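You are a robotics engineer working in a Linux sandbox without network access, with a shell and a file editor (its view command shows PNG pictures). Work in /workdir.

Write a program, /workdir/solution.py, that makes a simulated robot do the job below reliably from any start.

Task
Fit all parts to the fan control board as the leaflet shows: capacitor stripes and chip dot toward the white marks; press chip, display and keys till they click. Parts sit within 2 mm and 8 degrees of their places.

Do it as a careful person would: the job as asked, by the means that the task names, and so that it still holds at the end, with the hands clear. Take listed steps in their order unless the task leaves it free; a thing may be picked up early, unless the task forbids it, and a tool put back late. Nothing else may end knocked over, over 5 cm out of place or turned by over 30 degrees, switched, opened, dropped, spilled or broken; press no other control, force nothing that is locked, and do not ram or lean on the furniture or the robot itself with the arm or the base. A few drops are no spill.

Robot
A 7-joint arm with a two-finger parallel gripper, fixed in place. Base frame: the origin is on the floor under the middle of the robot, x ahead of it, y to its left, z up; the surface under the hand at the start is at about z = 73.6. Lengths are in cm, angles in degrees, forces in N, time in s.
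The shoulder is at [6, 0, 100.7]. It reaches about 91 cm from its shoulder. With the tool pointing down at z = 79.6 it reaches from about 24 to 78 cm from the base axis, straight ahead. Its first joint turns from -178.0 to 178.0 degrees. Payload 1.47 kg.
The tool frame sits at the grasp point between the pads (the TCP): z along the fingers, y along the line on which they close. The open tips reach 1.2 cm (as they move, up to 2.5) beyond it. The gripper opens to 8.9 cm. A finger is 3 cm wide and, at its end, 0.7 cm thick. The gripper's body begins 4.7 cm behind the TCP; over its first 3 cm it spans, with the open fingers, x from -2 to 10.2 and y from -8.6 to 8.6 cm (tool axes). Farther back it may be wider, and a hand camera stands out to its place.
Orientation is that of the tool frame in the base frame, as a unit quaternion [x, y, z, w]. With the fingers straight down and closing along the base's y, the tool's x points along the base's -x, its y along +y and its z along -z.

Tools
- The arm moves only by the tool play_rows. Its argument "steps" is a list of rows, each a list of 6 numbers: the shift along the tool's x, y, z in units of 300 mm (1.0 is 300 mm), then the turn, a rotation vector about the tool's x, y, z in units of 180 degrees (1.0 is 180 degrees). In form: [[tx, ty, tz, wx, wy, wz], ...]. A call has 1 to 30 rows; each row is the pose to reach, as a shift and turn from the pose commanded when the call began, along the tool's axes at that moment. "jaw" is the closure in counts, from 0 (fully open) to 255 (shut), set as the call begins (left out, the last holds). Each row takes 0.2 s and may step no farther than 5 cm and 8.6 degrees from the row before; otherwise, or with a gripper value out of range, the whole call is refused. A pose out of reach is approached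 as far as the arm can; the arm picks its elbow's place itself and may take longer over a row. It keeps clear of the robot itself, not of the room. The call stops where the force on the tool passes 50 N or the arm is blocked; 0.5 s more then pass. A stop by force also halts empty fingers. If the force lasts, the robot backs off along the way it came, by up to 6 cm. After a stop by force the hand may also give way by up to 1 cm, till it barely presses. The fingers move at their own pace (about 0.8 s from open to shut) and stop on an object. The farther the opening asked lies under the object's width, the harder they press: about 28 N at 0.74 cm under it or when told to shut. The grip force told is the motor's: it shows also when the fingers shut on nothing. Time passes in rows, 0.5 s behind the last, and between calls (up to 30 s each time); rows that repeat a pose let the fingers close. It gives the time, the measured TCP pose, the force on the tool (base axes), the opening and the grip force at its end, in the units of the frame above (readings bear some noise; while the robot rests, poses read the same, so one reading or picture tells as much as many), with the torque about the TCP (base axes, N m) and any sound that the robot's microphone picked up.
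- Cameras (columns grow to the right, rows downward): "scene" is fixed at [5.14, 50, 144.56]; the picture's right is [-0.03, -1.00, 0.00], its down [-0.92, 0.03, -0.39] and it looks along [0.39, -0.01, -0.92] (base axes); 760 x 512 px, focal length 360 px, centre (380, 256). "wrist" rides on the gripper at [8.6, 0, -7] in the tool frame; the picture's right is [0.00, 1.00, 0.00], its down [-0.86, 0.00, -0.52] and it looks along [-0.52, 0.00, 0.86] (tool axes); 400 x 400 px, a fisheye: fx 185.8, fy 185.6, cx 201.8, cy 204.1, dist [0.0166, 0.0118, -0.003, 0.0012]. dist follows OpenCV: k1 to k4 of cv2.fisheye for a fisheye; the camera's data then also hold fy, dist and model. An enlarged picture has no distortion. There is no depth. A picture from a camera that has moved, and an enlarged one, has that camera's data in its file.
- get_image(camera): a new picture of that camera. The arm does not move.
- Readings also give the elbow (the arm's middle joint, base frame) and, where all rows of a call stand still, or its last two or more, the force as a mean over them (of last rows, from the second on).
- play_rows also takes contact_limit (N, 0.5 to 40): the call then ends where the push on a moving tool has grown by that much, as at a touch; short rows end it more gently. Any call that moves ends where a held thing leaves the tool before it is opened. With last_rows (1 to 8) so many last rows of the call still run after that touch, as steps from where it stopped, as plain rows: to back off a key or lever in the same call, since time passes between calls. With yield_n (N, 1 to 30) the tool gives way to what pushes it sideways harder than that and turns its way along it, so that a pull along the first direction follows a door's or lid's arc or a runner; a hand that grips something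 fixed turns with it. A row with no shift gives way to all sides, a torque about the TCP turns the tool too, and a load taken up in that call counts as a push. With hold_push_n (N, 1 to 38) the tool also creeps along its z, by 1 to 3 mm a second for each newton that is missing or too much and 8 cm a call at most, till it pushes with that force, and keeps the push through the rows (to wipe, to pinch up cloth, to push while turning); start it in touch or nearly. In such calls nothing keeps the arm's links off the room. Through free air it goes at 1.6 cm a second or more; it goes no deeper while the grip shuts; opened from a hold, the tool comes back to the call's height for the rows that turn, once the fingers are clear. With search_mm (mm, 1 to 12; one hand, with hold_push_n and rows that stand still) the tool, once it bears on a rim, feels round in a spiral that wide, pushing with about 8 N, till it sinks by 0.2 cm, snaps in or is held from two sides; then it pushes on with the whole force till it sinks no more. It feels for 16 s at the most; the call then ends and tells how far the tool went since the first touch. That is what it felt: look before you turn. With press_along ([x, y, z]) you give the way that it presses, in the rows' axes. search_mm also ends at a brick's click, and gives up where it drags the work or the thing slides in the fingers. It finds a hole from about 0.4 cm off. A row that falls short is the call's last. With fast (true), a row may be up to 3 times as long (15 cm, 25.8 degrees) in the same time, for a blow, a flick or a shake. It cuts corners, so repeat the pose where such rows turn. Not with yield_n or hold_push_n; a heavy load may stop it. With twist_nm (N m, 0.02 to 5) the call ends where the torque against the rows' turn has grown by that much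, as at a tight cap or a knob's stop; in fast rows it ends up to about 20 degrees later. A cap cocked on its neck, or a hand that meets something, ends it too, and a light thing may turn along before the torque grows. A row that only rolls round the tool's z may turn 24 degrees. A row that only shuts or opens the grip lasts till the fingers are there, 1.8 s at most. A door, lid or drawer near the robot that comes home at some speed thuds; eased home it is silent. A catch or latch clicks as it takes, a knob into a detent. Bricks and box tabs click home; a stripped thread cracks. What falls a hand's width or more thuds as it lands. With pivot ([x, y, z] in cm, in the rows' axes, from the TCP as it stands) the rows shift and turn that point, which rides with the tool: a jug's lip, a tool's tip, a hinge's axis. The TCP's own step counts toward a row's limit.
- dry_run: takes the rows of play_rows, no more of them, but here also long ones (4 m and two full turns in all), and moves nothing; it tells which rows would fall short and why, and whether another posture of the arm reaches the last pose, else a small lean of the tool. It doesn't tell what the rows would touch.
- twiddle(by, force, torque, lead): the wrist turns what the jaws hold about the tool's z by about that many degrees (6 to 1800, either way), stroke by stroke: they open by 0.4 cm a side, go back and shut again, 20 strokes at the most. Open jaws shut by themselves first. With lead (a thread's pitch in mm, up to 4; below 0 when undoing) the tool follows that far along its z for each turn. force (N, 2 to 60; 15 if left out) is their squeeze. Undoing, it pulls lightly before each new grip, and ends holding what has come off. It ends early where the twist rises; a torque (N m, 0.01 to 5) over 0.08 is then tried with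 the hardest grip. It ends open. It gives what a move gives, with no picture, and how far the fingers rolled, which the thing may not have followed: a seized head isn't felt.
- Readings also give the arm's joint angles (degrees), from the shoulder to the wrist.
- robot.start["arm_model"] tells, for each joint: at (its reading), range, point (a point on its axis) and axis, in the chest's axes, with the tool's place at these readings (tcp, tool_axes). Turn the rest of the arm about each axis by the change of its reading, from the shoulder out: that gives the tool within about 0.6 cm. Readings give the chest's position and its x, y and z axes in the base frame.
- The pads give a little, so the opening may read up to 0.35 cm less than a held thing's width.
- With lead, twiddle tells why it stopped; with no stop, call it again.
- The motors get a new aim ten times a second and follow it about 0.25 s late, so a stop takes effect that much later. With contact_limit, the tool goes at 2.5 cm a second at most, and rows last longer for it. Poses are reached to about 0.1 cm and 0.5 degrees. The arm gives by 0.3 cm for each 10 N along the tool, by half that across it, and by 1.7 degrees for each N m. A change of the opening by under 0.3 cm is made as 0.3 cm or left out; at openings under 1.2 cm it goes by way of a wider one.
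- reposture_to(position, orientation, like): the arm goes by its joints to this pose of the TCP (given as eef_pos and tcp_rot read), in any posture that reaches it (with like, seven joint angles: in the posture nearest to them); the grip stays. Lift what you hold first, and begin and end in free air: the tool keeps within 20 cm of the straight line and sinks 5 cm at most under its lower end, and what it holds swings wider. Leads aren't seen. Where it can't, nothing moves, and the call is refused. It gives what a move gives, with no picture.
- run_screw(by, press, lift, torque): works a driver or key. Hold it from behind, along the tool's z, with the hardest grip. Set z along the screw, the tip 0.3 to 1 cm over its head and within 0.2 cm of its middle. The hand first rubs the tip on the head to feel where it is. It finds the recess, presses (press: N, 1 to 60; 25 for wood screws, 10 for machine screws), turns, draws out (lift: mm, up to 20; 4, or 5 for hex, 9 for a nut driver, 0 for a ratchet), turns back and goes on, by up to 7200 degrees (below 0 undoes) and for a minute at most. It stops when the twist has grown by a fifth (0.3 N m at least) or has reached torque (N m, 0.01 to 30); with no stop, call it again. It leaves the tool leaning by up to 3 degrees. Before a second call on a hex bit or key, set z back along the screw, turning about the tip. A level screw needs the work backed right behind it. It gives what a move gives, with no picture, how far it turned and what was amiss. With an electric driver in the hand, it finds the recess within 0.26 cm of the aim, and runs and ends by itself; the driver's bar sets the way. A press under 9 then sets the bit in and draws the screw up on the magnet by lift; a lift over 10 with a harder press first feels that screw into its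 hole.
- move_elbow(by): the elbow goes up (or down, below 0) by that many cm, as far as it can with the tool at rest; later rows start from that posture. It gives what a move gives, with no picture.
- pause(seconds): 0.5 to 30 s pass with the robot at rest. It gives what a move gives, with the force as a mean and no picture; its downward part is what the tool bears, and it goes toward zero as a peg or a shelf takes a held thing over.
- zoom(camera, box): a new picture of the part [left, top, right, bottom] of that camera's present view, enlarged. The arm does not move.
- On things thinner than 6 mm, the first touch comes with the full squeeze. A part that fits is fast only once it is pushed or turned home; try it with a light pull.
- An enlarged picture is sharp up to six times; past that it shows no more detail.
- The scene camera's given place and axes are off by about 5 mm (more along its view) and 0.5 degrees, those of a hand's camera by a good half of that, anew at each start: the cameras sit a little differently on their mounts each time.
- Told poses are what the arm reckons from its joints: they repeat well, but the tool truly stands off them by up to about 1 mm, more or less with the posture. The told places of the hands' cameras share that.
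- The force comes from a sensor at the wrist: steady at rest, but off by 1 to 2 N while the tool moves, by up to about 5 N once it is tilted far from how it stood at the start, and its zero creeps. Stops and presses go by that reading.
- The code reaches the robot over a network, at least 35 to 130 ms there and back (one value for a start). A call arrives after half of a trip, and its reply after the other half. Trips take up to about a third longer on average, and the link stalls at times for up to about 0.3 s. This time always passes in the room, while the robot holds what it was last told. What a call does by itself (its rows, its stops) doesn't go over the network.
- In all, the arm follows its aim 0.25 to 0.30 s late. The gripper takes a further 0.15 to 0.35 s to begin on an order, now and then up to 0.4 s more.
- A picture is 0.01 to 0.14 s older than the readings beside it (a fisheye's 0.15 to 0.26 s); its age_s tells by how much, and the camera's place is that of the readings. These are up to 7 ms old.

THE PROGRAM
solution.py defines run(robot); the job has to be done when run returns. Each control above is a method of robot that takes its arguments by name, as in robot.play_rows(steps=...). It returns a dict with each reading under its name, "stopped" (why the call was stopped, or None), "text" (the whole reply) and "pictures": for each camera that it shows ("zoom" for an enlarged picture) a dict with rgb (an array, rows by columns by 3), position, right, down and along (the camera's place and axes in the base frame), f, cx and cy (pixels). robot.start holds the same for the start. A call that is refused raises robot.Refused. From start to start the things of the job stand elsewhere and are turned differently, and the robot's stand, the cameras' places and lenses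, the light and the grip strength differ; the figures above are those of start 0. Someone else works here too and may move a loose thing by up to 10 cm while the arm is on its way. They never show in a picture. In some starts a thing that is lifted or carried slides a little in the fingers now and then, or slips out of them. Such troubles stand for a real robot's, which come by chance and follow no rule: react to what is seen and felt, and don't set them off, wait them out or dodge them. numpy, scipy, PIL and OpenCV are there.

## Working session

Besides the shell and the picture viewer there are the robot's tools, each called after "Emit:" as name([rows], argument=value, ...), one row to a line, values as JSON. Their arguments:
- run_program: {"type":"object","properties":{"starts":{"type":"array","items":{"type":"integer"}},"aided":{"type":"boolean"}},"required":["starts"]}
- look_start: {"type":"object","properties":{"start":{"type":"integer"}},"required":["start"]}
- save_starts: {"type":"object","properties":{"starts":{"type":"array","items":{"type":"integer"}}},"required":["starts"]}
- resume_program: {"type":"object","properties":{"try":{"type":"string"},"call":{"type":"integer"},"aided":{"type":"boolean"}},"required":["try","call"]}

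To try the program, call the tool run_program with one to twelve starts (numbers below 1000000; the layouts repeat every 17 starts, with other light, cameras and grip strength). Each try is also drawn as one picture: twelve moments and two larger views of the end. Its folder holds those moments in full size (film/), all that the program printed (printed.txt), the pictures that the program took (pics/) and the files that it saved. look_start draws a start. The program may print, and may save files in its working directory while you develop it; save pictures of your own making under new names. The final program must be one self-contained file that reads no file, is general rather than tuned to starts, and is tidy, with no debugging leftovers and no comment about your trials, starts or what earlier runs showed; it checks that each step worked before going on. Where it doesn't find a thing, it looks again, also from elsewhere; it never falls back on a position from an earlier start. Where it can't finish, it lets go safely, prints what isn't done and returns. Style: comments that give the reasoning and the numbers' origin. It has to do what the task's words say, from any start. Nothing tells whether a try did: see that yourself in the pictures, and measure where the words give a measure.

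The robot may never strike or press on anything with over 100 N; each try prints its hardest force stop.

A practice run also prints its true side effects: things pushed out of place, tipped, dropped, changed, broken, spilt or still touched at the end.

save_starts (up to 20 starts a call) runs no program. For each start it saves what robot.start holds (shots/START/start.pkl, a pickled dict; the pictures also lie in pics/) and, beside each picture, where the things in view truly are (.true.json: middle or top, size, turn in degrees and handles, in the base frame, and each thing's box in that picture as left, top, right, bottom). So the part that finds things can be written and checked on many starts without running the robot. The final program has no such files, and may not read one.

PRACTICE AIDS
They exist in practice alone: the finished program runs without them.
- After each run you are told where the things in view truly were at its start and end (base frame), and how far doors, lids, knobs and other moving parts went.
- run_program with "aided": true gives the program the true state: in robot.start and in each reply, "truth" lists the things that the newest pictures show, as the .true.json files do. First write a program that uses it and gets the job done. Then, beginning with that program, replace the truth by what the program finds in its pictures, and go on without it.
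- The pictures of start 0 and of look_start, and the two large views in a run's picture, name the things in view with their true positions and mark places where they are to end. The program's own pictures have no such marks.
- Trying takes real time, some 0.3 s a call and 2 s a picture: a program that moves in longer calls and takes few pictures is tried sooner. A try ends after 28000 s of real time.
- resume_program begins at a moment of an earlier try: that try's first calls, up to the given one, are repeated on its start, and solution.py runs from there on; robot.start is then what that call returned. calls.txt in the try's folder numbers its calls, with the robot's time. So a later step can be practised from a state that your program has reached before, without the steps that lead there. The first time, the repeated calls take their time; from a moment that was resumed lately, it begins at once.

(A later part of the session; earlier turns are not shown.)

```bash
cd /workdir; cat src/40_fit.py src/45_identify.py src/50_arm.py src/55_eyes.py
```

```text
# ---------------------------------------------------------------------------
# Fitting shapes to pictures
# ---------------------------------------------------------------------------

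def trace_edges(view, points, tangents, reach):
    """Look across each expected edge for a real one, mostly within reach (cm).

    Gives the normals in the picture, the offsets along them in pixels, and how
    clear each edge is (0 to 1).
    """
    pixels = view.project(points)
    normals = unit(view.project(points + 0.01 * tangents) - pixels) @ [[0, 1], [-1, 0]]
    sigma = max(reach * view.scale(points[0]), 1.0)
    steps = np.arange(-np.ceil(2.5 * sigma), np.ceil(2.5 * sigma) + 1)
    slope = view.slope_across(pixels[:, None] + steps[:, None] * normals[:, None], normals)
    clear = slope ** 2 / (slope ** 2 + (2.5 * view.grain) ** 2)
    peak = (slope[:, 1:-1] >= slope[:, :-2]) & (slope[:, 1:-1] > slope[:, 2:])
    best = (peak * (clear * np.exp(-0.5 * (steps / sigma) ** 2))[:, 1:-1]).argmax(1)
    rows = np.arange(len(points))
    a, b, c = (slope[rows, best + k] for k in range(3))
    offsets = steps[best + 1] + np.clip((c - a) / (2 * (2 * b - a - c) + 1e-6), -0.5, 0.5)
    return normals, offsets, clear[rows, best + 1] * peak[rows, best], sigma


def seen_edges(shape, X, views, others, pins_only=False):
    for view in views:
        points, tangents = shape.edges(X, view.eye, pins_only)
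        seen = view.shows(points, others)
        if seen.sum() > 2:
            yield view, points[seen], tangents[seen]


def edge_support(shape, X, views, others=None, pins_only=False):
    """For each edge point that should be visible: how well the pictures bear it out."""
    found = [np.zeros(0)]
    for view, points, tangents in seen_edges(shape, X, views, others, pins_only):
        _, offsets, clear, sigma = trace_edges(view, points, tangents, 0.27 * shape.pitch)
        found.append(clear * np.exp(-0.5 * (offsets / sigma) ** 2))
    return np.concatenate(found)


def refine(shape, X, views, slack, axes=np.eye(3), others=None, reach=0.1):
    """Pull a pose onto the edges in the pictures.

    slack: how far the pose may plausibly be off, as three shifts and three turns
    about the given axes.
    """
    slack, total = np.r_[slack[:3], np.radians(slack[3:])], np.zeros(6)
    for reach in np.geomspace(reach, 0.2 * shape.pitch, 7):
        middle = apply(X, shape.middle)
        rows = []
        for view, points, tangents in seen_edges(shape, X, views, others):
            normals, offsets, clear, sigma = trace_edges(view, points, tangents, reach)
            moved = view.project(points + 0.01 * np.eye(3)[:, None]) - view.project(points)
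            push = (moved * normals).sum(2).T / 0.01
            lever = np.cross(points - middle, push)
            if shape.round:
                lever -= np.outer(lever @ X[:3, 2], X[:3, 2])  # edges tell little of its roll
            rows.append(np.c_[np.c_[push @ axes, lever @ axes, offsets] / sigma, clear])
        if not rows:
            break
        rows = np.vstack(rows)
        slopes, offsets, clear = rows[:, :6], rows[:, 6], rows[:, 7]
        step = np.zeros(6)
        for _ in range(4):
            weighted = slopes.T * clear / (1 + 2 * (offsets - slopes @ step) ** 2)
            step = np.linalg.solve(weighted @ slopes + np.diag(slack ** -2.0),
                                   weighted @ offsets - total / slack ** 2)
        total += step
        X = pose(middle + axes @ step[:3], rot(np.degrees(axes @ step[3:]))) @ pose(-middle) @ X
    return X


# ---------------------------------------------------------------------------
# Telling which part lies somewhere, and how
# ---------------------------------------------------------------------------

# Each colour's tones (brightness against the picture's median) and their spreads.
COLOURS = {
    "black": ((-1.0, 0.02, 0.02), (0.35, 0.06, 0.10)),
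    "iron": ((-0.7, 0.05, -0.03), (0.40, 0.10, 0.13)),
    "grey": ((-0.4, -0.01, 0.07), (0.33, 0.05, 0.07)),
    "glass": ((-0.4, 0.03, 0.05), (0.60, 0.06, 0.07)),
    "metal": ((-0.35, 0.01, -0.01), (0.50, 0.06, 0.08)),
    "silver": ((0.15, 0.0, 0.04), (0.30, 0.06, 0.08)),
    "white": ((0.1, 0.05, -0.03), (0.35, 0.08, 0.07)),
    "red": ((-0.7, 0.95, 0.02), (0.35, 0.25, 0.20)),
    "copper": ((-1.15, 0.76, -0.5), (0.40, 0.22, 0.32)),
    "brown": ((-1.05, 0.27, -0.1), (0.35, 0.11, 0.13)),
    "yellow": ((-0.35, 0.15, -0.88), (0.40, 0.09, 0.30)),
    "green": ((-0.75, -0.53, -0.36), (0.35, 0.20, 0.15)),
    "blue": ((-0.45, -0.36, 0.52), (0.40, 0.20, 0.15)),
    "purple": ((-0.75, 0.35, 0.45), (0.35, 0.15, 0.18)),
}
Match = namedtuple("Match", "score shape pose roll_known", defaults=[False])


def likeness(found, colours):
    """From 1 where tones are those of the named colours, to 0."""
    mean, spread = np.array([COLOURS[name] for name in colours]).transpose(1, 0, 2)
    return 1 / (1 + ((((found - mean) / spread) ** 2).sum(-1) / 5) ** 3)


def colour_support(shape, X, views, others):
    found = [np.zeros(1)]
    for view in views:
        points, colours = shape.skin(X, view.eye)
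        seen = view.shows(points, others)
        if seen.any():
            found.append(likeness(view.tones_at(points[seen]), colours[seen]))
    return np.concatenate(found).mean()


def print_support(shape, X, views, others):
    """How well the shades on the part agree with its marks: summed correlations."""
    score = 0.0
    for view, (points, shades) in product(views, shape.prints):
        seen = (view.shows(apply(X, points), others)
                & ~shape.bodies.hide(apply(inv(X), view.eye), points, -0.02))
        if seen.sum() > 10:
            found = view.tones_at(apply(X, points[seen]))[:, 0]
            expected = shades[seen] - shades[seen].mean()
            # The 0.1 keeps mere shading from counting as a mark.
            score += np.mean(found * expected) / (shades.std() * np.hypot(found.std(), 0.1))
    return score


def pin_support(shape, X, views, others):
    """Above zero if the pins show where they should, below if they are missing there."""
    if not shape.pins:
        return 0.0
    return (edge_support(shape, X, views, others, pins_only=True) - 0.2).sum() / 6


def mean_support(shape, X, views, others):
    support = edge_support(shape, X, views, others)
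    return support.sum() / (len(support) + 5)


def aligned(shape, X, views, others):
    """The views, each shifted to fit the part: the arm's told poses are off by up to 0.1 cm."""
    views = [copy(view) for view in views]
    for view in views:
        sight = rot(swing(UP, X[:3, 3] - view.eye + 1e-3))
        Y = refine(shape, X, [view], [0.1, 0.1, 0.001, 0.01, 0.01, 0.01], sight, others, 0.07)
        view.set_camera(pose((X - Y)[:3, 3]) @ view.camera)
    return views


def best_roll(shape, X, views, others, rolls):
    """The turn about the part's axis that pins and marks speak for most, and all merits."""
    merits = np.array([2 * np.tanh(pin_support(shape, X @ spin(roll), views, others) / 2)
                       + 2 * print_support(shape, X @ spin(roll), views, others) for roll in rolls])
    return X @ spin(rolls[merits.argmax()]), merits


def way_round(shape, X, views, others):
    """The likeliest of the poses that have the same outline, and whether its roll is sure."""
    if shape.round and 0.3 < X[2, 2] < 0.95:
        # Tipped, it stands on its rim and both pins.
        return X @ spin(heading(X[2]) + 90), True
    rolls = np.arange(0, max(shape.period, 1), 8 if shape.round else 180)
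    flips = [pose(), pose(2 * shape.middle, turns(0, 180))][:1 + shape.reversible]
    X, merits = max((best_roll(shape, X @ flip, views, others, rolls) for flip in flips),
                    key=lambda entry: entry[1].max() + 0.1 * entry[0][2, 2])
    if shape.round and shape.period:
        X = best_roll(shape, X, views, others, np.arange(-6, 7, 1.5))[0]
    return X, not shape.pins or len(rolls) == 1 or np.ptp(merits) > 0.3


def stances(shape, on_foam):
    """One rest for each way of lying that looks different; in foam the pins may be sunk."""
    found = {}
    for X, _ in [(pose(), 90)] * on_foam + shape.rests:
        key = np.round([X[2, 2], X[2, 3] / 2, abs(X[2, 0]) * (not shape.round)], 1)
        found.setdefault(tuple(key), X)
    return list(found.values())


class Search:
    """Slides a part's edges over views of a patch, at every yaw."""

    SCALE = 12  # pixels per cm

    def __init__(self, views, cells):
        """cells: points on the ground; the part's middle lies over one of them, or nearly."""
        self.centre = cells.mean(0) + 0.8 * UP
        reach = min(np.abs(cells - self.centre)[:, :2].max() + 0.4, 5.0)
        self.steps = round(reach * self.SCALE)
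        steps = np.arange(-self.steps, self.steps + 1) / self.SCALE
        self.shifts = grid(-steps, steps, [0])[:, [1, 0, 2]]
        self.allowed = norm((self.centre + self.shifts[:, None] - cells)[..., :2], axis=2).min(1) < 0.4
        self.tones = np.array([view.tones_at(self.centre + self.shifts[self.allowed])
                               for view in views])
        self.flats = [view.from_above(self.centre, reach + 3.5, self.SCALE) for view in views]
        self.windows = []
        for flat in self.flats:
            n = len(flat.valid)
            pixels = grid(range(n), range(n))[:, ::-1].reshape(n, n, 2)
            slopes = np.array([flat.slope_across(pixels, np.tile(normal[:2], (n, 1)))
                               for normal in ring(np.arange(8) * 22.5)], np.float32) ** 2
            maps = [blur(m * flat.valid, 0.7) for m in slopes / (slopes + (4 * flat.grain) ** 2)]
            self.windows.append(np.lib.stride_tricks.sliding_window_view(
                np.array(maps), [len(steps)] * 2, (1, 2)))

    def may_be(self, shape):
        """Whether 0.15 square cm of the patch have the colour of the part's bulk."""
        colour = max(shape.solids, key=lambda solid: solid.half.prod()).colour
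        return (likeness(self.tones, [colour]) > 0.6).sum(1).mean() > 0.15 * self.SCALE ** 2

    def slide(self, shape, X):
        total = count = 0
        for flat, windows in zip(self.flats, self.windows):
            points, tangents = shape.edges(X, flat.eye)
            points, tangents = (a[::len(a) // 100 + 1] for a in (points, tangents))
            pixels = flat.project(points)
            ways = heading((flat.project(points + 0.01 * tangents) - pixels).T)
            u, v = np.clip(np.round(pixels).astype(int) - self.steps, 0, windows.shape[1] - 1).T
            total = total + windows[np.round(ways / 22.5 + 4).astype(int) % 8, v, u].sum(0)
            count += len(points)
        scores = total.ravel() * self.allowed / count
        return Match(scores.max(), shape, pose(self.shifts[scores.argmax()]) @ X)

    def matches(self, shape, floor, on_foam):
        """The best rough pose for each of the part's stances."""
        for stance in stances(shape, on_foam):
            span = 360 if abs(stance[2, 2]) < 0.99 else 1 if shape.round else 180
            tried = []
            for yaw in range(0, span, 9):
                X = spin(yaw) @ stance
                X[:3, 3] += [*(self.centre - apply(X, shape.middle))[:2], floor]
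                tried.append(self.slide(shape, X))
            yield max(tried, key=lambda match: match.score)


def fit_lying(shape, X, views, others):
    """A part's exact pose; it may lean on something or hang in the foam, if that fits better."""
    X = refine(shape, X, views, [0.3, 0.3, 0.1, 0.01, 0.01, 8], others=others)
    free = refine(shape, X, views, [0.3, 0.3, 0.3, 10, 10, 8], others=others, reach=0.15)
    better = mean_support(shape, free, views, others) > 1.1 * mean_support(shape, X, views, others)
    return free if better and angle_between(free[2, :3], X[2, :3]) > 3 else X


def rate(shape, X, views, others):
    return mean_support(shape, X, views, others) * colour_support(shape, X, views, others) ** 0.5


def identify(views, cells, floors, others, shapes):
    """The part that a patch most likely is. floors: heights, each with whether it is foam."""
    search = Search(views, cells)
    rough = [match for shape in filter(search.may_be, shapes) for floor in floors
             for match in search.matches(shape, *floor)]
    rough.sort(key=lambda m: -m.score * colour_support(m.shape, m.pose, views, others) ** 0.5)
    found = [Match(0.0, None, None)]
    for match in rough[:5]:
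        shape, X = match.shape, fit_lying(match.shape, match.pose, views, others)
        X, sure = way_round(shape, X, aligned(shape, X, views, others), others)
        X = fit_lying(shape, X, views, others)
        score = rate(shape, X, aligned(shape, X, views, others), others)
        found.append(Match(score * (0.9 if X[2, 2] < -0.9 else 1), shape, X, sure))  # seldom upside down
    return sorted(found, key=lambda match: -match.score)


# ---------------------------------------------------------------------------
# Moving
# ---------------------------------------------------------------------------

class Trouble(Exception):
    """A step did not work; whoever catches this looks again and tries anew."""


def leaning(azimuth, lean=0.0, twist=0.0):
    """Tool axes that point down and outward by the lean; untwisted, the camera is outermost."""
    return turns(2, azimuth) @ turns(1, -lean) @ turns(2, twist) @ turns(0, 180)


def azimuth_of(point):
    return heading(point - SHOULDER)


class Arm:
    """The robot's controls and its newest readings."""

    def __init__(self, robot):
        self.robot = robot
        self.load = np.zeros((0, 3))  # points over the held part, in the tool frame
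        self.note(robot.start)

    def note(self, reply):
        """Keep a reply's readings; tells whether its call ran to the end."""
        self.tool = pose(reply["eef_pos"], Rotation.from_quat(reply["tcp_rot"]).as_matrix())
        self.joints, self.width = np.array(reply["joint angles"]), reply["width"]
        self.force = np.array(reply.get("mean force", reply["wrist_force"]))
        self.heard, self.stopped = str(reply.get("heard", "")), reply.get("stopped")
        self.settled = False
        return not self.stopped

    def settle(self):
        """A picture lags the readings by 0.2 s, and the arm still creeps 0.1 cm after a move."""
        if not self.settled:
            self.note(self.robot.pause(seconds=0.7))
            self.settled = True

    @property
    def tip(self):
        return apply(self.tool, UP * tip_reach(self.width))

    def shift(self, way=0 * UP, turn=0 * UP, pace=2.5, rest=2, width=None, **options):
        """A straight move in base axes, at pace cm a row; rest rows let the arm settle."""
        count = min(int(max(norm(way) / pace, norm(turn) / 5)) + 1, 30 - rest)
        shares = np.arange(1, count + 1) / count
        if "contact_limit" not in options:
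            shares = np.sin(shares * np.pi / 2)
        if width is not None:
            options["jaw"] = int(np.clip(round(255 * (1 - width / FULL_WIDTH)), 0, 255))
        row = np.r_[way @ self.tool[:3, :3] / 30, turn @ self.tool[:3, :3] / 180]
        steps = np.outer(np.r_[shares, np.ones(rest)], row).tolist()
        return self.note(self.robot.play_rows(steps=steps, **options))

    def move(self, goal, **options):
        return self.shift(goal[:3, 3] - self.tool[:3, 3], rotvec(goal @ inv(self.tool)), **options)

    def set_width(self, width):
        self.shift(width=width, rest=1)

    def touch(self, way, force=3.0):
        """Creep along the way; tells whether something was met. A stop acts 0.25 s late, which
        at 0.5 cm/s adds 4 N."""
        return not self.shift(way, pace=0.1, contact_limit=force)

    def gap(self, bodies, joints):
        tool = forward(joints)[0]
        load = bodies.distance(apply(tool, self.load)).min() if len(self.load) else np.inf
        return min(body_gap(bodies, tool, self.width, joints),
                   finger_gap(bodies, tool, self.width), load)

    def route(self, goal, bodies, refused):
        """Postures to pass through so that turning the joints evenly keeps clear of the bodies.

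        refused: pairs of postures between which the robot found no way.
        """
        first, (last, strain) = self.joints, best_posture(goal, fine=True)
        if np.isinf(strain):
            raise Trouble("the arm does not reach there")
        needed = min(2.0, 0.7 * self.gap(bodies, first) - 0.1, 0.7 * self.gap(bodies, last) - 0.1)
        stops = [first, last]
        for tool, joints in ((self.tool, first), (goal, last)):
            inward = -ring(azimuth_of(tool[:3, 3]))
            for way in (6 * UP, 12 * UP + 6 * inward):
                posture, strain = best_posture(pose(way) @ tool)
                stops += [posture] * bool(np.isfinite(strain))
            # Drawn in, 30 cm over the table, the hand is free to turn any way.
            stops += [np.array([joints[0], -20, 0, 120, 0, 80, q[6]]) for q in (first, last)]
        queue, reached = [(0.0, [0])], set()
        while queue:
            cost, path = heappop(queue)
            if path[-1] in reached:
                continue
            if len(path) > 1:
                a, b = stops[path[-2]], stops[path[-1]]
                between = np.linspace(a, b, int(np.abs(b - a).max() / 2.5) + 3)[1:]
                if (any(np.abs(leg - [a, b]).max() < 3 for leg in refused)
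                        or any(self.gap(bodies, q) < needed for q in between)):
                    continue
            if path[-1] == 1:
                return [stops[k] for k in path[1:]]
            reached.add(path[-1])
            for k, stop in enumerate(stops):
                heappush(queue, (cost + 100 + norm(stop - stops[path[-1]]), path + [k]))
        raise Trouble("no free way leads there")

    def turn_joints(self, joints):
        """The robot goes straight by its joints only if the tool keeps near the straight line
        (20 cm, and 5 cm under it), so wide swings are halved."""
        goal = forward(joints)[0]
        ends = np.array([self.tool[:3, 3], goal[:3, 3]])
        way = np.array([forward(q)[0][:3, 3] for q in np.linspace(self.joints, joints, 9)])
        if (norm(way - np.linspace(*ends, 9), axis=1).max() > 17
                or way[:, 2].min() < ends[:, 2].min() - 4):
            self.turn_joints((self.joints + joints) / 2)
            self.turn_joints(joints)
        elif not self.note(self.robot.reposture_to(
                position=goal[:3, 3].tolist(), like=joints.tolist(),
                orientation=Rotation.from_matrix(goal[:3, :3]).as_quat().tolist())):
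            raise Trouble(f"stopped on the way ({self.stopped})")

    def travel(self, goal, bodies):
        refused = []
        while len(refused) < 8:
            try:
                for joints in self.route(goal, bodies, refused):
                    self.turn_joints(joints)
                return
            except self.robot.Refused:
                refused.append(np.array([self.joints, joints]))
        raise Trouble("the robot finds no way there")


class Eyes:
    """The wrist camera, with its mounting error and colour cast taken out once known."""

    SHARPEST = 33  # half the side of the box that is enlarged six times

    def __init__(self, arm):
        self.arm = arm
        self.lens = arm.robot.get_image(camera="wrist")["pictures"]["wrist"]
        self.error, self.gains = pose(), np.ones(3, np.float32)

    def zoom(self, corners):
        self.arm.settle()
        corners = np.clip(np.round(corners), 0, 400).astype(int).tolist()
        picture = self.arm.robot.zoom(camera="wrist", box=corners)["pictures"]["zoom"]
        ends, gripper, _ = hand_solids(self.arm.width)
        return View(picture["rgb"] * self.gains, picture, camera_pose(picture) @ self.error,
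                    Bodies([(self.arm.tool, ends + gripper)]))

    def frames(self, tool, point):
        """Whether the camera has the point well inside its picture, above the finger tips."""
        u, v = to_pixels(self.lens, apply(inv(tool @ MOUNT), point)) - 200
        return v < 0 and np.hypot(u, v) < 155

    def look(self, point, half):
        """An enlarged view that reaches at least half (cm) to each side of a point."""
        p = apply(inv(self.arm.tool @ MOUNT @ self.error), point)
        reach = max(self.SHARPEST, self.lens["f"] * np.arctan(half / norm(p)))
        centre = np.clip(to_pixels(self.lens, p), 10, 390)
        return self.zoom(np.r_[centre - reach, centre + reach])

    def vantage(self, eye, point, bodies, twists=(0, 45, -45, 90, -90, 140, -140)):
        """A free tool pose that puts the camera at the eye with the point in view, or None."""
        for twist, lean in product(twists, (0, 15, 30, 45)):
            axes = leaning(azimuth_of(point), lean, twist)
            tool = pose(eye - axes @ MOUNT[:3, 3], axes)
            if self.frames(tool, point):
                joints, strain = best_posture(tool)
                if strain < 1.5 and self.arm.gap(bodies, joints) > 2.0:
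                    return tool
        return None
```

```bash
cd /workdir; cat src/60_furniture.py src/62_board.py src/64_patches.py src/70_world.py
```

```text
# ---------------------------------------------------------------------------
# Finding the pads, the board and the leaflet in wide views (about 2 pixels per cm)
# ---------------------------------------------------------------------------

PAD_SPACING = 52


def pink(rgb):
    return tones(rgb) @ np.float32([-0.5, 3, 4])


def orange(rgb):
    return tones(rgb) @ np.float32([0, 2, -1.5])


def printed(rgb):
    """Dark print on a pale ground."""
    paper = tones(cv2.morphologyEx(rgb, cv2.MORPH_CLOSE, np.ones((7, 7))))
    return paper @ np.float32([1, -2, 2]) + np.minimum(8 * (paper - tones(rgb))[..., 0], 2.5)


def plain(rgb):
    """Bright and even, as neither the floor nor the shade beside the table is."""
    return 2 * tones(cv2.morphologyEx(rgb, cv2.MORPH_OPEN, np.ones((9, 9))))[..., 0]


def level_poses(frame, places, yaws):
    """Every pairing of places (x, y) and yaws in a frame."""
    T = np.tile(np.eye(4), (len(places), len(yaws), 1, 1))
    T[..., :3, :3], T[..., :2, 3] = turns(2, yaws), places[:, None]
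    return frame @ T.reshape(-1, 4, 4)


def outline_scores(views, trait, shape, poses, gap):
    """For each pose: how much more of a trait lies just inside the shape's top than around it."""
    face, out = shape.solids[0], ring(np.repeat([0, 90, 180, 270], 4))
    along = np.cross(UP, out) * np.tile(spaced(1, 0.5), 4)[:, None]
    rim = face.centre + (UP + out + along) * face.half
    points = np.vstack([rim - gap * out, rim + gap * out])
    images = [np.where(view.open, blur(trait(view.rgb), gap), np.float32("nan")) for view in views]
    scores = []
    for some in np.array_split(poses, len(poses) // 9000 + 1):
        placed = points @ some[:, :3, :3].transpose(0, 2, 1) + some[:, None, :3, 3]
        total = count = 0
        for view, image in zip(views, images):
            inside, outside = np.split(sample(image, np.clip(view.project(placed), -9, 9999)), 2, 1)
            total = total + np.nan_to_num(np.tanh(inside - outside))
            count = count + np.isfinite(inside - outside)
        sides = (total / np.maximum(count, 1)).reshape(-1, 4, 4).mean(2)
        scores.append(0.7 * sides.mean(1) + 0.3 * sides.min(1))
    return np.concatenate(scores)


def find_outline(views, trait, shape, poses, stance=np.eye(4)):
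    """A big flat thing's pose and score: the likeliest rough poses are fitted to the edges."""
    scores = outline_scores(views, trait, shape, poses @ stance, 2.0)
    steps, found = np.arange(-2, 2.1, 0.5), []
    for _ in range(5):
        rough = poses[scores.argmax()]
        scores[norm((poses - rough)[:, :2] * [15, 0, 0, 1], axis=(1, 2)) < 3.5] = -1
        near = level_poses(rough, grid(steps, steps), np.arange(-4.5, 5, 1.5)) @ stance
        X = near[outline_scores(views, trait, shape, near, 1.0).argmax()]
        X = refine(shape, X, views, [2, 2, 0.5, 0.01, 0.01, 5], reach=shape.pitch * 1.2)
        found.append((X, outline_scores(views, trait, shape, X[None], 1.5)[0]
                      * edge_support(shape, X, views).mean()))
    return max(found, key=lambda entry: entry[1])


def find_board(views, bench):
    """The board's pose, but for a half turn."""
    steps = np.arange(-16, 17, 2.0)
    board, score = find_outline(views, orange, BOARD, level_poses(
        raised(bench, BOARD_HEIGHT), grid(steps, steps), np.arange(0, 180, 6)))
    if score < 0.1:
        raise Trouble("the board is not in sight")
    return board


def find_furniture(views, height):
    """Poses of the two pads, the board between them, the leaflet behind it and the table."""
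    benches = np.concatenate([
        level_poses(pose([*SHOULDER[:2], height]) @ spin(azimuth),
                    grid(np.arange(22, 72, 2.5), [0]), np.arange(-130, -49, 5))
        for azimuth in np.arange(-70, 111, 3)])
    sides = [pose([side * PAD_SPACING / 2, 0, 0]) for side in (-1, 1)]
    scores = [outline_scores(views, pink, PAD, benches @ side, 2.0) for side in sides]
    bench = benches[(sum(scores) + np.minimum(*scores)).argmax()]
    steps = np.arange(-10, 11, 2.0)
    pads, scores = zip(*(find_outline(views, pink, PAD, level_poses(
        bench @ side, grid(steps, steps), np.arange(-24, 25, 6))) for side in sides))
    if min(scores) < 0.12:
        raise Trouble("the two foam pads are not in sight")
    bench = bench_frame(pads)
    leaflet, score = find_outline(views, printed, LEAFLET, level_poses(
        bench, grid(1.5 * steps, steps + 21), np.arange(-24, 25, 4)), LEAFLET_STANCE)
    if score < 0.06:
        raise Trouble("the leaflet is not in sight")
    table, _ = find_outline(views, plain, TABLE, level_poses(
        bench, grid(np.arange(-24, 25, 2), steps + 14), np.arange(-8, 9, 2)))
    return list(pads), find_board(views, bench), leaflet, table


def bench_frame(pads):
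    """On the table midway between the pads, x along the table to the right."""
    left, right = (X[:3, 3] for X in pads)
    return pose((left + right) / 2) @ spin(heading(right - left))


# ---------------------------------------------------------------------------
# The board's holes: the finest marks there are, for the board's pose and the camera's
# ---------------------------------------------------------------------------

def find_holes(view, centre, half):
    """Places, on the level of the centre, of dark dots (0.24 cm) in bright rings (0.38 cm)."""
    scale, n = 40, 11
    flat = view.from_above(centre, half, scale)
    radius = np.hypot(*np.mgrid[-n:n + 1, -n:n + 1]) / scale
    pattern = blur(np.select([radius < 0.12, radius < 0.19], [0, 1], 0.45).astype(np.float32), 1.2)
    match = cv2.matchTemplate(flat.rgb[..., 1].copy(), pattern, cv2.TM_CCOEFF_NORMED)
    match = np.pad(match, n)
    peaks = (match == ndimage.maximum_filter(match, 9)) & (match > 0.7)
    found = []
    for i, j in np.argwhere(peaks & ndimage.minimum_filter(flat.valid, n)):
        cuts = (match[i, j - 1:j + 2], match[i - 1:i + 2, j])
        found.append(np.add([j, i], [(c - a) / (2 * (2 * b - a - c) + 1e-6) for a, b, c in cuts]))
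    return flat.on_plane(np.reshape(found, (-1, 2)), centre[2])


def match_holes(board, found, within=0.15):
    """Which of the found holes lie on one of the board's, and on which."""
    gaps = norm(found[:, None] - apply(board, HOLES), axis=2)
    near = gaps.min(1) < within
    return near, gaps.argmin(1)[near]


def align_holes(board, found, reach, yaws=(0,)):
    """The board's pose, shifted within reach and turned by one of the yaws, that explains
    most of the holes found; and how many it explains."""
    best = (0.0, board)
    for yaw in yaws:
        shifts = (found[:, None] - apply(board @ spin(yaw), HOLES)).reshape(-1, 3)
        shifts = shifts[norm(shifts, axis=1) < reach]
        for votes in np.exp(-(norm(shifts[:, None] - shifts, axis=2) / 0.15) ** 2):
            shift = votes @ shifts / votes.sum()
            score = votes.sum() - 0.5 * norm(shift) / reach
            if score > best[0]:
                best = score, pose(shift) @ board @ spin(yaw)
    return best[1], match_holes(best[1], found)[0].sum()


def settle_board(board, found):
    """The board's place and yaw by least squares; a few close holes barely move the yaw."""
    near, which = match_holes(board, found)
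    holes = apply(board, HOLES[which])
    old, new = holes.mean(0), found[near].mean(0)
    a, b = holes - old, found[near] - new
    yaw = np.degrees(np.cross(a, b)[:, 2].sum() / ((a * a).sum() + 5))
    return pose(new) @ spin(yaw) @ pose(-old) @ board


def resect_board(sightings, board):
    """The board's pose, its height too, that explains holes seen from one place."""
    def misses(x):
        return np.concatenate([(view.project(apply(board @ pose(x[:3]) @ spin(x[3]), holes))
                                - pixels).ravel() for view, pixels, holes in sightings])

    x = least_squares(misses, np.zeros(4), loss="soft_l1").x
    return board @ pose(x[:3]) @ spin(x[3])


def adjust_camera(sightings, board):
    """The camera's mounting error and the board's pose that explain holes seen from all sides.

    The board's height has to be known: from above, it looks the same as the camera's.
    """
    def unpack(x):
        return pose(x[:3], rot(x[3:6])), board @ pose([*x[6:8], 0], rot(x[8:]))

    def misses(x):
        error, B = unpack(x)
        return np.concatenate([(to_pixels(view.lens, apply(inv(view.camera @ error) @ B, holes))
                                - pixels).ravel() for view, pixels, holes in sightings]
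                              + [2 * x[:6], 100 * x[8:10]])

    x = least_squares(misses, np.zeros(11), loss="soft_l1").x
    x[8:10] = 0
    return unpack(x)


# ---------------------------------------------------------------------------
# Finding what lies about: patches that differ from the ground in every view of them
# ---------------------------------------------------------------------------

CELL = 0.2
# Differences in tone that count as one unit of contrast. Brightness counts least: shadows.
CONTRAST = np.float32([0.45, 0.11, 0.18])


def disc(diameter):
    n = max(1, round(diameter)) | 1
    return cv2.getStructuringElement(cv2.MORPH_ELLIPSE, (n, n))


def ground_labels(view, world, screens):
    """For every second pixel: 1 for the table, 2 for foam, 3 for the board, 0 for all else."""
    n = len(view.rgb) // 2
    ways = 200 * view.rays(grid(range(n), range(n))[:, ::-1] * 2 + 0.5)
    share = np.minimum(screens.entries(view.eye, view.eye + ways).min(0), 1)
    heights = (view.eye[2] + share * ways[:, 2] - world.table[2, 3]).reshape(n, n)
    labels = np.zeros((n, n), np.uint8)
    for label, height in enumerate((0, PAD.height, BOARD_HEIGHT), 1):
        level = (np.abs(heights - height) < 0.01) & view.open[::2, ::2]
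        labels[cv2.erode(level.astype(np.uint8), disc(3)) > 0] = label
    return labels


def contrast_image(view, labels):
    """How much each pixel differs from the median of its ground within some 4 cm."""
    small = cv2.resize(view.rgb, labels.shape, interpolation=cv2.INTER_AREA)
    # Black and white in equal shares drop out of a median.
    filler = (np.indices(labels.shape).sum(0) % 2 * 255)[..., None]
    ground = np.full_like(small, np.nan)
    for label in np.unique(labels[labels > 0]):
        mine = labels == label
        mixed = np.where(mine[..., None], np.clip(small, 0, 255), filler).astype(np.uint8)
        ground[mine] = cv2.medianBlur(mixed, 51)[mine]
    ground = cv2.resize(ground, view.rgb.shape[:2], interpolation=cv2.INTER_NEAREST)
    return norm((tones(blur(view.rgb, 0.8)) - tones(ground)) / CONTRAST, axis=2)


def plan_samples(views, images, points):
    """What each image shows at the points; not a number where it shows nothing."""
    return np.array([cv2.remap(image, np.clip(view.project(points), -9, 999).astype(np.float32),
                               None, cv2.INTER_NEAREST, borderValue=np.nan)
                     for view, image in zip(views, images)])


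def table_plan(world, cell):
    half = TABLE.half - 1.0
    xs, ys = spaced(half[0], cell), spaced(half[1], cell)
    return apply(world.table, grid(xs, ys, [0])).reshape(len(xs), len(ys), 3)


def find_clutter(views, world):
    """Drums over big things that are bluer than wood, such as a cloth, taken to be heaps."""
    screens, plan, images = Bodies(world.furniture(clutter=False)), table_plan(world, 0.5), []
    for view in views:
        table = np.kron(ground_labels(view, world, screens) == 1, np.ones((2, 2), bool))
        blue = tones(blur(view.rgb, 1.5)) @ np.float32([-0.15, -1, 1])
        blue = blue > (np.median(blue[table]) if table.any() else 0) + 0.35
        blue = ndimage.binary_fill_holes(ndimage.binary_closing(blue & table, disc(5)))
        images.append(np.where(table, blue, np.nan))
    mask = np.fmin.reduce(plan_samples(views, images, plan + 0.5 * UP)) > 0
    mask = ndimage.binary_fill_holes(ndimage.binary_closing(mask, disc(5)))
    mask = ndimage.binary_propagation(ndimage.binary_erosion(mask, disc(13)),
                                      mask=ndimage.binary_opening(mask, disc(5)))
    depth = 0.5 * ndimage.distance_transform_edt(mask)
    drums, cells = [], apply(inv(world.table), plan)
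    for inset, height in ((0.0, 2.5), (1.5, 5.5), (3.5, 8.5)):
        bare = depth > inset + 0.6
        while bare.any():
            # The biggest drum inside the heap that covers the deepest bare cell.
            gaps = norm(cells - cells.reshape(-1, 3)[(depth * bare).argmax()], axis=2)
            k = (depth * (gaps < depth - inset - 0.3)).argmax()
            centre, radius = cells.reshape(-1, 3)[k], depth.flat[k] - inset
            drums.append(drum(2 * radius + 1, 0, height, None, *centre[:2]))
            bare &= norm(cells - centre, axis=2) > radius + 0.5
    return drums


def find_patches(views, world, on_board):
    """The patches, strongest first. The board's own marks and glare are among them if asked."""
    screens, plan = Bodies(world.furniture()), table_plan(world, CELL)
    plan[..., 2] = world.floor(plan).reshape(plan.shape[:2])
    labels = [ground_labels(view, world, screens) % (4 if on_board else 3) for view in views]
    images = [contrast_image(*both) for both in zip(views, labels)]
    # Every part fills its plan at this height, also one that stands on its pins.
    samples = plan_samples(views, images, plan + 0.55 * UP)
    contrast = np.nan_to_num(np.fmin.reduce(samples))
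    # Closing bridges print and fins; opening drops slits, grain and rims.
    contrast = cv2.morphologyEx(contrast, cv2.MORPH_CLOSE, disc(3))
    contrast = cv2.morphologyEx(contrast, cv2.MORPH_OPEN, np.ones((3, 3)))
    labels, count = ndimage.label(
        contrast > np.maximum(0.9, 0.3 * cv2.dilate(contrast, disc(1.6 / CELL))))
    patches, heaps = [], Bodies([(world.table, world.clutter)])
    for label in range(1, count + 1):
        mine = labels == label
        if 0.6 < mine.sum() * CELL ** 2 < 30:
            # Slivers are mostly rims of the furniture: every part is over 1 cm across.
            girth = min(1.0, ndimage.distance_transform_edt(mine).max() * CELL / 0.6)
            hem = heaps.distance(plan[mine] + UP).mean() < 1.5
            patches.append(Thing(pose(plan[mine].mean(0)), None, plan[mine],
                                 np.nanmean(samples[:, mine]) * girth ** 2 / (1 + 3 * hem)))
    return sorted(patches, key=lambda patch: -patch.strength)


# ---------------------------------------------------------------------------
# What is known of the table
# ---------------------------------------------------------------------------

class Thing:
    """A part at a known pose, or a patch on the table not yet looked at closely."""

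    def __init__(self, X, shape=None, cells=None, strength=0.0):
        """A patch has cells (points over its plan) and a strength of contrast."""
        self.pose, self.shape, self.cells, self.strength = X, shape, cells, strength
        self.roll_known = True

    @property
    def centre(self):
        return apply(self.pose, self.shape.middle if self.shape else 0.8 * UP)

    @property
    def radius(self):
        if self.shape:
            return self.shape.radius
        return norm((self.cells - self.centre)[:, :2], axis=1).max() + 0.2

    @property
    def hull(self):
        return self.shape.hull if self.shape else [drum(2 * self.radius, 0, 3.0)]


class World:
    def __init__(self, pads, board, leaflet, table):
        self.pads, self.board, self.leaflet, self.table = pads, board, leaflet, table
        self.clutter = []  # drums on the table over whatever else lies there
        self.things = []   # loose parts and patches
        self.fitted = []   # shapes, with their poses in the board's frame

    def set_height(self, height):
        for X, above in ((self.table, 0), (self.pads[0], 0), (self.pads[1], 0),
                         (self.board, BOARD_HEIGHT), (self.leaflet, LEAFLET_STANCE[2, 3])):
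            X[2, 3] = height + above

    def grounds(self):
        """What parts may lie on."""
        return [(self.table, TABLE.hull), (self.board, BOARD.hull), *((X, PAD.hull) for X in self.pads)]

    def furniture(self, clutter=True):
        return (self.grounds() + [STAND, (self.leaflet, LEAFLET.hull),
                                  (self.leaflet @ inv(LEAFLET_STANCE), LEAFLET_STAND),
                                  (self.table, WALLS + self.clutter * clutter)]
                + [(self.board @ X, shape.hull) for shape, X in self.fitted])

    def bodies(self, but=None):
        return Bodies(self.furniture() + [(t.pose, t.hull) for t in self.things if t is not but])

    def screens(self, but=None):
        """The bodies that are known well enough to say what they hide."""
        return Bodies(self.furniture() + [(t.pose, t.hull) for t in self.things
                                          if t.shape and t is not but])

    def floor(self, points):
        """Heights of the ground under the points."""
        points = np.reshape(points, (-1, 3))
        heights = np.full(len(points), self.table[2, 3])
        for X, solids in self.grounds()[1:]:
            top = solids[0]
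            over = (np.abs(apply(inv(X), points)[:, :2]) < top.half[:2]).all(1)
            heights[over] = X[2, 3] + top.centre[2] + top.half[2]
        return heights
```

```bash
cd /workdir; cat src/80_lookout.py src/82_grips.py
```

```text
# ---------------------------------------------------------------------------
# Looking around
# ---------------------------------------------------------------------------

TABLE_HEIGHT = 73.6  # as the robot's description gives it; good to about 1 cm
BARE_SPOT = (1.3, 3.6, 0)  # the transformer's place, the last on the board to be filled


class Lookout:
    """Moves the camera about and keeps the world up to date."""

    def __init__(self, arm, eyes):
        self.arm, self.eyes = arm, eyes
        self.world = None

    def go(self, tool):
        self.arm.travel(tool, self.world.bodies())

    def station(self, eye, point, **choices):
        """Takes the camera to the eye; tells whether it could."""
        tool = self.eyes.vantage(eye, point, self.world.bodies(), **choices)
        if tool is not None:
            self.go(tool)
        return tool is not None

    def wide_views(self, azimuths):
        """From 34 cm over the table and close to the robot, the hand is clear of everything."""
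        views = []
        here = azimuth_of(self.arm.tool[:3, 3])
        for azimuth in sorted(azimuths, reverse=bool(here > np.mean(azimuths))):
            place = [*(SHOULDER + 38 * ring(azimuth))[:2], TABLE_HEIGHT + 34]
            self.arm.travel(pose(place, leaning(azimuth, 33)),
                            self.world.bodies() if self.world else Bodies([STAND]))
            views.append(self.eyes.zoom([50, 0, 350, 300]))
        return views

    def find_furniture(self):
        views = self.wide_views([-15, 30, 75])
        try:
            self.world = World(*find_furniture(views, TABLE_HEIGHT))
        except Trouble:
            views += self.wide_views([-45, 10, 50, 100])
            self.world = World(*find_furniture(views, TABLE_HEIGHT))
        self.world.set_height(self.world.board[2, 3] - BOARD_HEIGHT)

    def sight_holes(self):
        """Aligns the board to the holes that two views show; gives these sightings."""
        world = self.world
        centres = apply(world.board, [[-6, 0, 0], [6, 0, 0]])
        views = [self.eyes.look(centre, 6.0) for centre in centres]
        found = [find_holes(view, centre, 8.0) for view, centre in zip(views, centres)]
        yaws = np.add.outer([0, 180], np.arange(-3, 3.1, 0.5)).ravel()
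        board, count = align_holes(world.board, np.vstack(found), 2.0, yaws)
        if count < 4:
            return []
        world.board = board
        matches = [match_holes(board, holes, 0.24) for holes in found]
        return [(view, view.project(holes[near]), HOLES[which])
                for view, holes, (near, which) in zip(views, found, matches)]

    def track_board(self, spot, held=(), reach=0.7):
        """Corrects the board's pose by the open holes that are in sight near a spot on it.

        Tells whether it still stands about where it stood.
        """
        world, arm = self.world, self.arm
        camera = arm.tool @ MOUNT
        holes = apply(world.board, HOLES)
        screens = Bodies([*world.furniture(), *held, (arm.tool, sum(hand_solids(arm.width)[:2], []))])
        ways = holes - camera[:3, 3]
        holes = holes[~screens.hide(camera[:3, 3], holes + 0.25 * UP, 0.2)
                      & (angle_between(ways, camera[:3, 2]) < 48) & (angle_between(ways, -UP) < 62)]
        target = apply(world.board, [*spot[:2], 0])
        if len(holes) > 1:
            nearest = holes[norm(holes - target, axis=1).argmin()]
            holes = holes[norm(holes - nearest, axis=1) < 6]
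            centre = (holes.min(0) + holes.max(0)) / 2
            half = norm(holes - centre, axis=1).max() + 1.2
            found = find_holes(self.eyes.look(centre, half), centre, half + 1)
            board, count = align_holes(world.board, found, reach, (0, -1.5, 1.5, -3, 3))
            if count >= max(2, 0.3 * len(holes), 0.7 * len(found)):
                world.board = settle_board(board, found)
                return True
        return False

    def feel_height(self):
        """Sets all heights by touching the bare board with the shut fingers."""
        arm, spot = self.arm, apply(self.world.board, BARE_SPOT)
        self.go(pose(spot + UP * (tip_reach(0) + 3), leaning(azimuth_of(spot))))
        if not self.track_board(BARE_SPOT, reach=1.3):
            raise Trouble("the board is not where it was seen")
        arm.set_width(0)
        arm.shift(-1.8 * UP)
        touched, height = arm.touch(-2.7 * UP), arm.tip[2]
        arm.shift(5 * UP)
        arm.set_width(FULL_WIDTH)
        if not touched:
            raise Trouble("the fingers did not meet the board")
        self.world.set_height(height - BOARD_HEIGHT)

    def calibrate(self):
        """Finds the board exactly, the camera's mounting error and its colour cast."""
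        world, sightings = self.world, []
        for x in (0, -6, 6):
            if self.station(apply(world.board, [x, 0, 22]), world.board[:3, 3]):
                first = self.sight_holes()
                if first:
                    break
        else:
            raise Trouble("the board's holes are not in sight")
        world.board = resect_board(first, world.board)
        world.set_height(world.board[2, 3] - BOARD_HEIGHT)
        self.feel_height()
        # Turning the hand parts the camera's offset from the board's; two heights give its tilt.
        for twist, x, height in ((-150, 3, 18), (-75, -4, 27), (0, 4, 18), (75, 4, 27), (150, -3, 18)):
            if self.station(apply(world.board, [x, 0, height]), world.board[:3, 3], twists=[twist]):
                sightings += self.sight_holes()
        if len(sightings) < 6:
            raise Trouble("too few views of the board's holes")
        error, world.board = adjust_camera(sightings, world.board)
        self.eyes.error = self.eyes.error @ error
        whites = []
        for view, _, _ in sightings:
            view.set_camera(view.camera @ error)
            marks = apply(world.board, WHITE_MARKS)
            whites.append(sample(view.rgb, view.project(marks)[None])[0][view.shows(marks)])
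        whites = np.vstack(whites)
        # The darkest marks are those least likely to be burnt out.
        white = np.median(whites[whites.sum(1) <= np.percentile(whites.sum(1), 30)], 0)
        self.eyes.gains *= white.mean() / white

    def scan(self, y):
        """Views of the table at about 10 pixels per cm, from a row of stations over it."""
        bench, views = bench_frame(self.world.pads), []
        for x in np.arange(-40, 41, 20) * (1 if apply(inv(bench), self.arm.tip)[0] < 0 else -1):
            for back in (0, 8, 16):
                if self.station(apply(bench, [x, y - back, 38]), apply(bench, [x, y + 22, 0])):
                    views += [self.eyes.zoom([u, v, u + 105, v + 105])
                              for u, v in product((52, 148, 244), (50, 146))]
                    break
        return views

    def close_views(self, thing, others=(), count=3, turned=0):
        """Views of a thing from above and from two sides, and of other things on the way."""
        point, screens, bodies = thing.centre, self.world.screens(thing), self.world.bodies()
        probes = point + ring(np.arange(0, 360, 60)) * 0.6 * thing.radius
        ways = [UP] + [UP * np.cos(np.radians(tilt)) + side * np.sin(np.radians(tilt))
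                       for tilt in (20, 30, 42)
                       for side in ring(azimuth_of(point) + turned + np.arange(0, 360, 30))]
        hidden = [screens.hide(point + 21 * way, probes, -0.1).mean() for way in ways]
        views, used = {t: [] for t in (thing, *others)}, []

        def merit(k):
            apart = min([angle_between(ways[k], way) for way in used], default=0)
            spread = sum(angle_between(ways[k], way) for way in used)
            return apart + 0.3 * spread - 0.3 * angle_between(ways[k], UP) - 80 * hidden[k]

        for _ in range(count):
            for k, distance in product(sorted(range(len(ways)), key=merit, reverse=True), (21, 28)):
                tool = self.eyes.vantage(point + distance * ways[k], point, bodies)
                if tool is not None:
                    self.go(tool)
                    used.append(ways[k])
                    for t in views:
                        if self.eyes.frames(tool, t.centre):
                            views[t].append(self.eyes.look(t.centre, t.radius + 1.3))
                    break
        return views


# ---------------------------------------------------------------------------
# Choosing grips. A lying part is taken with the hand leaning one way and stood up with it
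# leaning the other way; where no grip suits both ends, the part is set down in between.
# ---------------------------------------------------------------------------

PLAY = 0.35        # least room between an open finger and the part
CLEARANCE = 0.13   # least room between a finger and anything else
HOVER = 5.0        # height from which the hand goes straight down
STEEPEST_LEAN = 66  # beyond this the wrist meets the table
Grip = namedtuple("Grip", "cost tool width")  # tool: its pose in the part's frame
# A pose of the part, and for each grip direction how deep the fingers can go and at what cost.
Place = namedtuple("Place", "pose depths costs")


@lru_cache(maxsize=4)
class Grips:
    """All ways to pinch a shape: directions x offsets across the fingers x depths of the tips.

    Offsets and depths count from the part's middle.
    """

    OFFSETS, DEPTHS = np.arange(-1.2, 1.21, 0.3), np.arange(-1.2, 1.31, 0.05)

    def __init__(self, shape, roll):
        """roll: the direction of the first closing axis, which is free on a round part."""
        self.shape = shape
        points = np.vstack([surface(s, 0.25) for s in shape.hull]) - shape.middle
        frames = [leaning(roll + 90 + a) for a in range(0, 180, 15 if shape.round else 90)]
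        rows = []
        for frame in frames + [turns(2, roll) @ turns(0, 90)]:
            axes, along = frame @ turns(1, np.arange(0, 360, 5)), points @ frame[:, 1]
            on_pins = frame[2, 1] > 0.5 and shape.foot < 0
            low, high = along.min(), along.max()
            sides = [points[along > high - 0.04], points[along < low + 0.04]]
            if shape.round and frame[2, 1] < 0.5:
                low, high = -shape.half[0], shape.half[0]
                sides = [grid([0], [0], np.linspace(-0.5, 0.5, 12) * shape.height)]
            costs = self.hold_costs(sides[0], axes)
            if on_pins:
                covered = self.insets(sides[1], axes).min(0) > 0.15
                costs = np.where(covered, costs + 3, np.inf)
            rows.append((axes, costs, *np.outer([high - low, (high + low) / 2], np.ones(len(axes)))))
        self.axes, self.costs, self.widths, self.centres = map(np.concatenate, zip(*rows))
        self.least = np.minimum.accumulate(self.costs, axis=2)

    def insets(self, contacts, axes):
        """How far each contact point lies inside the finger's pad, for every grip."""
        across, deep = ((contacts @ axes[..., k].T)[..., None, None] for k in (0, 2))
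        return np.minimum(np.float32(FINGER_WIDTH / 2 - np.abs(across - self.OFFSETS[:, None])),
                          np.float32(self.DEPTHS - deep)) - PAD_SETBACK

    def hold_costs(self, contacts, axes):
        """A deep bite keeps the part from slipping out, a wide contact keeps it from turning."""
        insets = self.insets(contacts, axes)
        shares = np.clip(insets / 0.15 + 0.5, 1e-6, 1)
        means = np.tensordot(shares / shares.sum(0), np.c_[contacts, (contacts ** 2).sum(1)], (0, 0))
        spread = np.sqrt(np.abs(means[..., 3] - (means[..., :3] ** 2).sum(-1)))
        off_centre = np.einsum("nkdi,ni->nkd", means[..., :3], axes[..., 0]) - self.OFFSETS[:, None]
        bite = insets.max(0)
        costs = (0.1 / np.clip(bite, 0.01, 0.9) ** 2 + 0.3 / (np.minimum(spread, 0.7) + 0.1)
                 + 0.2 * off_centre ** 2 + 0.1 * self.DEPTHS)
        return np.where(bite > 0.13, costs, np.inf)

    def place(self, X, floor, bodies=None, easy_lean=65):
        """How deep the fingers can go with the part at X; a lean of easy_lean costs one."""
        middle, axes = apply(X, self.shape.middle), X[:3, :3] @ self.axes
        lean = angle_between(axes[..., 2], -UP)
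        x, y, z = axes[:, 2].T[..., None]
        outer = self.widths[:, None] / 2 + PLAY + FINGER_END
        room = (middle[2] - floor - CLEARANCE + x * self.OFFSETS + y * self.centres[:, None]
                - np.abs(x) * FINGER_WIDTH / 2 - np.abs(y) * outer)
        able = (lean < STEEPEST_LEAN) & (np.abs(y[:, 0]) < 0.55)
        depths = np.where(able[:, None], room / np.maximum(-z, 0.1), -9)
        if bodies:
            # Grid points just inside the bodies stand for them, each as a ball that fills them.
            points = grid(spaced(4.5, 0.25), spaced(4.5, 0.25), np.arange(0.12, 4.5, 0.25))
            points[:, 2] += floor - middle[2]
            inside = -bodies.distance(points + middle, 0.5)
            shell = (inside > 0) & (inside < 0.26)
            points, margin = points[shell], inside[shell] + CLEARANCE
            for n in np.flatnonzero(able):
                across, out, deep = (points @ axes[n]).T
                out = np.abs(out - self.centres[n]) - self.widths[n] / 2
                # The finger grows thicker 1.7 and 3.6 cm behind its tip.
                behind = np.select([out < -margin] + [out < PLAY + t + margin for t in (0.7, 1.15, 2.4)],
                                   [99, 0, 1.7, 3.6], 99)
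                hit = np.abs(across - self.OFFSETS[:, None]) < FINGER_WIDTH / 2 + margin
                depths[n] = np.minimum(depths[n], np.where(hit, deep + behind - margin, 9).min(1, initial=9))
        return Place(X, depths, (lean / easy_lean) ** 2 + 4 * y[:, 0] ** 2)

    def between(self, a, b):
        """The grips that the fingers have room for at both places, cheapest first."""
        last = np.searchsorted(self.DEPTHS, np.minimum(a.depths, b.depths)) - 1
        costs = np.take_along_axis(self.least, last[..., None], 2)[..., 0]
        costs = np.where(last < 0, np.inf, costs + (a.costs + b.costs)[:, None])
        for n in np.argsort(costs.min(1))[:np.isfinite(costs).any(1).sum()]:
            k, width = costs[n].argmin(), self.widths[n]
            depth = self.DEPTHS[self.costs[n, k, :last[n, k] + 1].argmin()]
            tool = (pose(self.shape.middle, self.axes[n])
                    @ pose([self.OFFSETS[k], self.centres[n], depth - tip_reach(width)]))
            for side in (0, 180):
                yield Grip(costs[n, k], tool @ spin(side), width)


def effort(tool, width, bodies):
    """The strain of working at a tool pose and above it; infinite if the arm can't."""
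    total, postures = 0.0, []
    for T in (tool, raised(tool, HOVER)):
        joints, strain = best_posture(T)
        if np.isinf(strain):
            return np.inf
        gap = body_gap(bodies, T, width + 2 * PLAY, joints)
        if gap < 0.4 or finger_gap(bodies, T, width + 2 * PLAY) < -0.05:
            return np.inf
        total += 0.4 * strain + 0.2 / gap
        postures.append(joints[3:])
    return total if np.ptp(postures, axis=0).max() < 40 else np.inf


class Planner:
    """Plans the next move of one loose part toward its seat."""

    def __init__(self, world, thing, seat):
        self.world, self.thing, self.bodies = world, thing, world.bodies(but=thing)
        shape, X = thing.shape, thing.pose
        roll = round(heading(X[2]) + 90) if shape.round and abs(X[2, 2]) < 0.98 else 0
        self.grips = Grips(shape, roll)
        self.seats = [world.board @ pose(seat) @ spin(a) for a in range(0, 360, shape.period or 90)]
        # A drum lies on any line of its side; those under a closing axis are the useful ones.
        self.rests = [X @ spin(heading(X[2]) - 15 * round(heading(X[2]) / 15) - roll)
                      if shape.round and abs(X[2, 2]) < 0.1 else X
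                      for X, upset in shape.rests if upset > 9.5 or shape.round]

    def best_grip(self, a, b, fixed):
        """The best grip between two places; the arm is only tried at the fixed ones."""
        best = Grip(np.inf, None, None)
        ground = Bodies([(pose(), TABLE.hull)])
        for grip in self.grips.between(a, b):
            if grip.cost + 0.2 >= best.cost:
                break
            cost = grip.cost
            for place in (a, b):
                tool = place.pose @ grip.tool
                if any(place is other for other in fixed):
                    cost += effort(tool, grip.width, self.bodies) if cost < best.cost else 0
                elif ground.distance(apply(tool, hand_points(4.0)[1])).min() < 0.8:
                    cost = np.inf
            best = min(best, grip._replace(cost=cost), key=lambda entry: entry.cost)
        return best

    def plan(self):
        """The grip to take, and the pose to set the part down in (None: it goes to its seat)."""
        thing, grips = self.thing, self.grips
        start = grips.place(thing.pose, self.world.floor(thing.centre)[0], self.bodies)
        lift = 0.1 * (thing.shape in CLICKING)  # these are let go before they are home
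        goals = [grips.place(raised(X, lift), self.world.board[2, 3], self.bodies, easy_lean=38)
                 for X in self.seats]
        places = [start, *goals, *(grips.place(X, 0.0) for X in self.rests)]
        first_rest = 1 + len(goals)

        @lru_cache(maxsize=None)
        def hoped(i, j):
            return next(grips.between(places[i], places[j]), Grip(np.inf, None, None)).cost

        @lru_cache(maxsize=None)
        def proven(i, j):
            return self.best_grip(places[i], places[j], places[:first_rest])

        # Best first: a way is costed by the fingers alone, and by the arm only once it leads.
        queue = [(0.0, False, (0,))]
        for _ in range(400):
            if not queue:
                break
            cost, checked, way = heappop(queue)
            legs = list(zip(way, way[1:]))
            if np.isinf(cost):
                break
            if not 0 < way[-1] < first_rest:
                for j in range(1 if legs or thing.roll_known else first_rest,
                               len(places) if len(legs) < 2 else first_rest):
                    heappush(queue, (cost + 1 + hoped(way[-1], j), False, (*way, j)))
            elif not checked:
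                heappush(queue, (sum(1 + proven(*leg).cost for leg in legs), True, way))
            elif len(legs) == 1:
                return proven(*legs[0]), None
            else:
                target = self.stage(places[way[1]].pose, [proven(*leg) for leg in legs[:2]])
                if target is not None:
                    return proven(*legs[0]), target
        raise Trouble(f"no grip suits the {thing.shape.name}")

    @cached_property
    def free_spots(self):
        """Open places on the table, well within reach and away from its edge, best first."""
        world = self.world
        spots = table_plan(world, 2.0)[3:-3, 3:-3].reshape(-1, 3)
        reach = norm((spots - SHOULDER)[:, :2], axis=1)
        spots = spots[(reach > 36) & (reach < 66)]
        above = Bodies(world.furniture()[1:] + [(t.pose, t.hull) for t in world.things
                                                if t is not self.thing])
        room = above.distance(spots + 0.3 * UP, 8.0)
        merit = room - 0.08 * norm(spots - self.thing.centre, axis=1) - 99 * (room < 3.5)
        found = []
        while len(found) < 10 and merit.max() > -50:
            found.append(spots[merit.argmax()])
            merit[norm(spots - found[-1], axis=1) < 6] = -99
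        return found

    def stage(self, rest, grips):
        """A pose on the table, in the given rest, at which the arm can work with all the grips."""
        best = (np.inf, None)
        for rank, spot in enumerate(self.free_spots):
            for yaw in range(0, 360, 20):
                X = spin(yaw) @ rest
                X[:3, 3] += spot - apply(X, self.thing.shape.middle) * [1, 1, 0]
                cost = 0.1 * rank
                for grip in grips:
                    cost += effort(X @ grip.tool, grip.width + 1, self.bodies) if cost < best[0] else 0
                best = min(best, (cost, X), key=lambda entry: entry[0])
            if best[0] < 0.1 * rank + 0.5 * len(grips):
                break
        return best[1]
```

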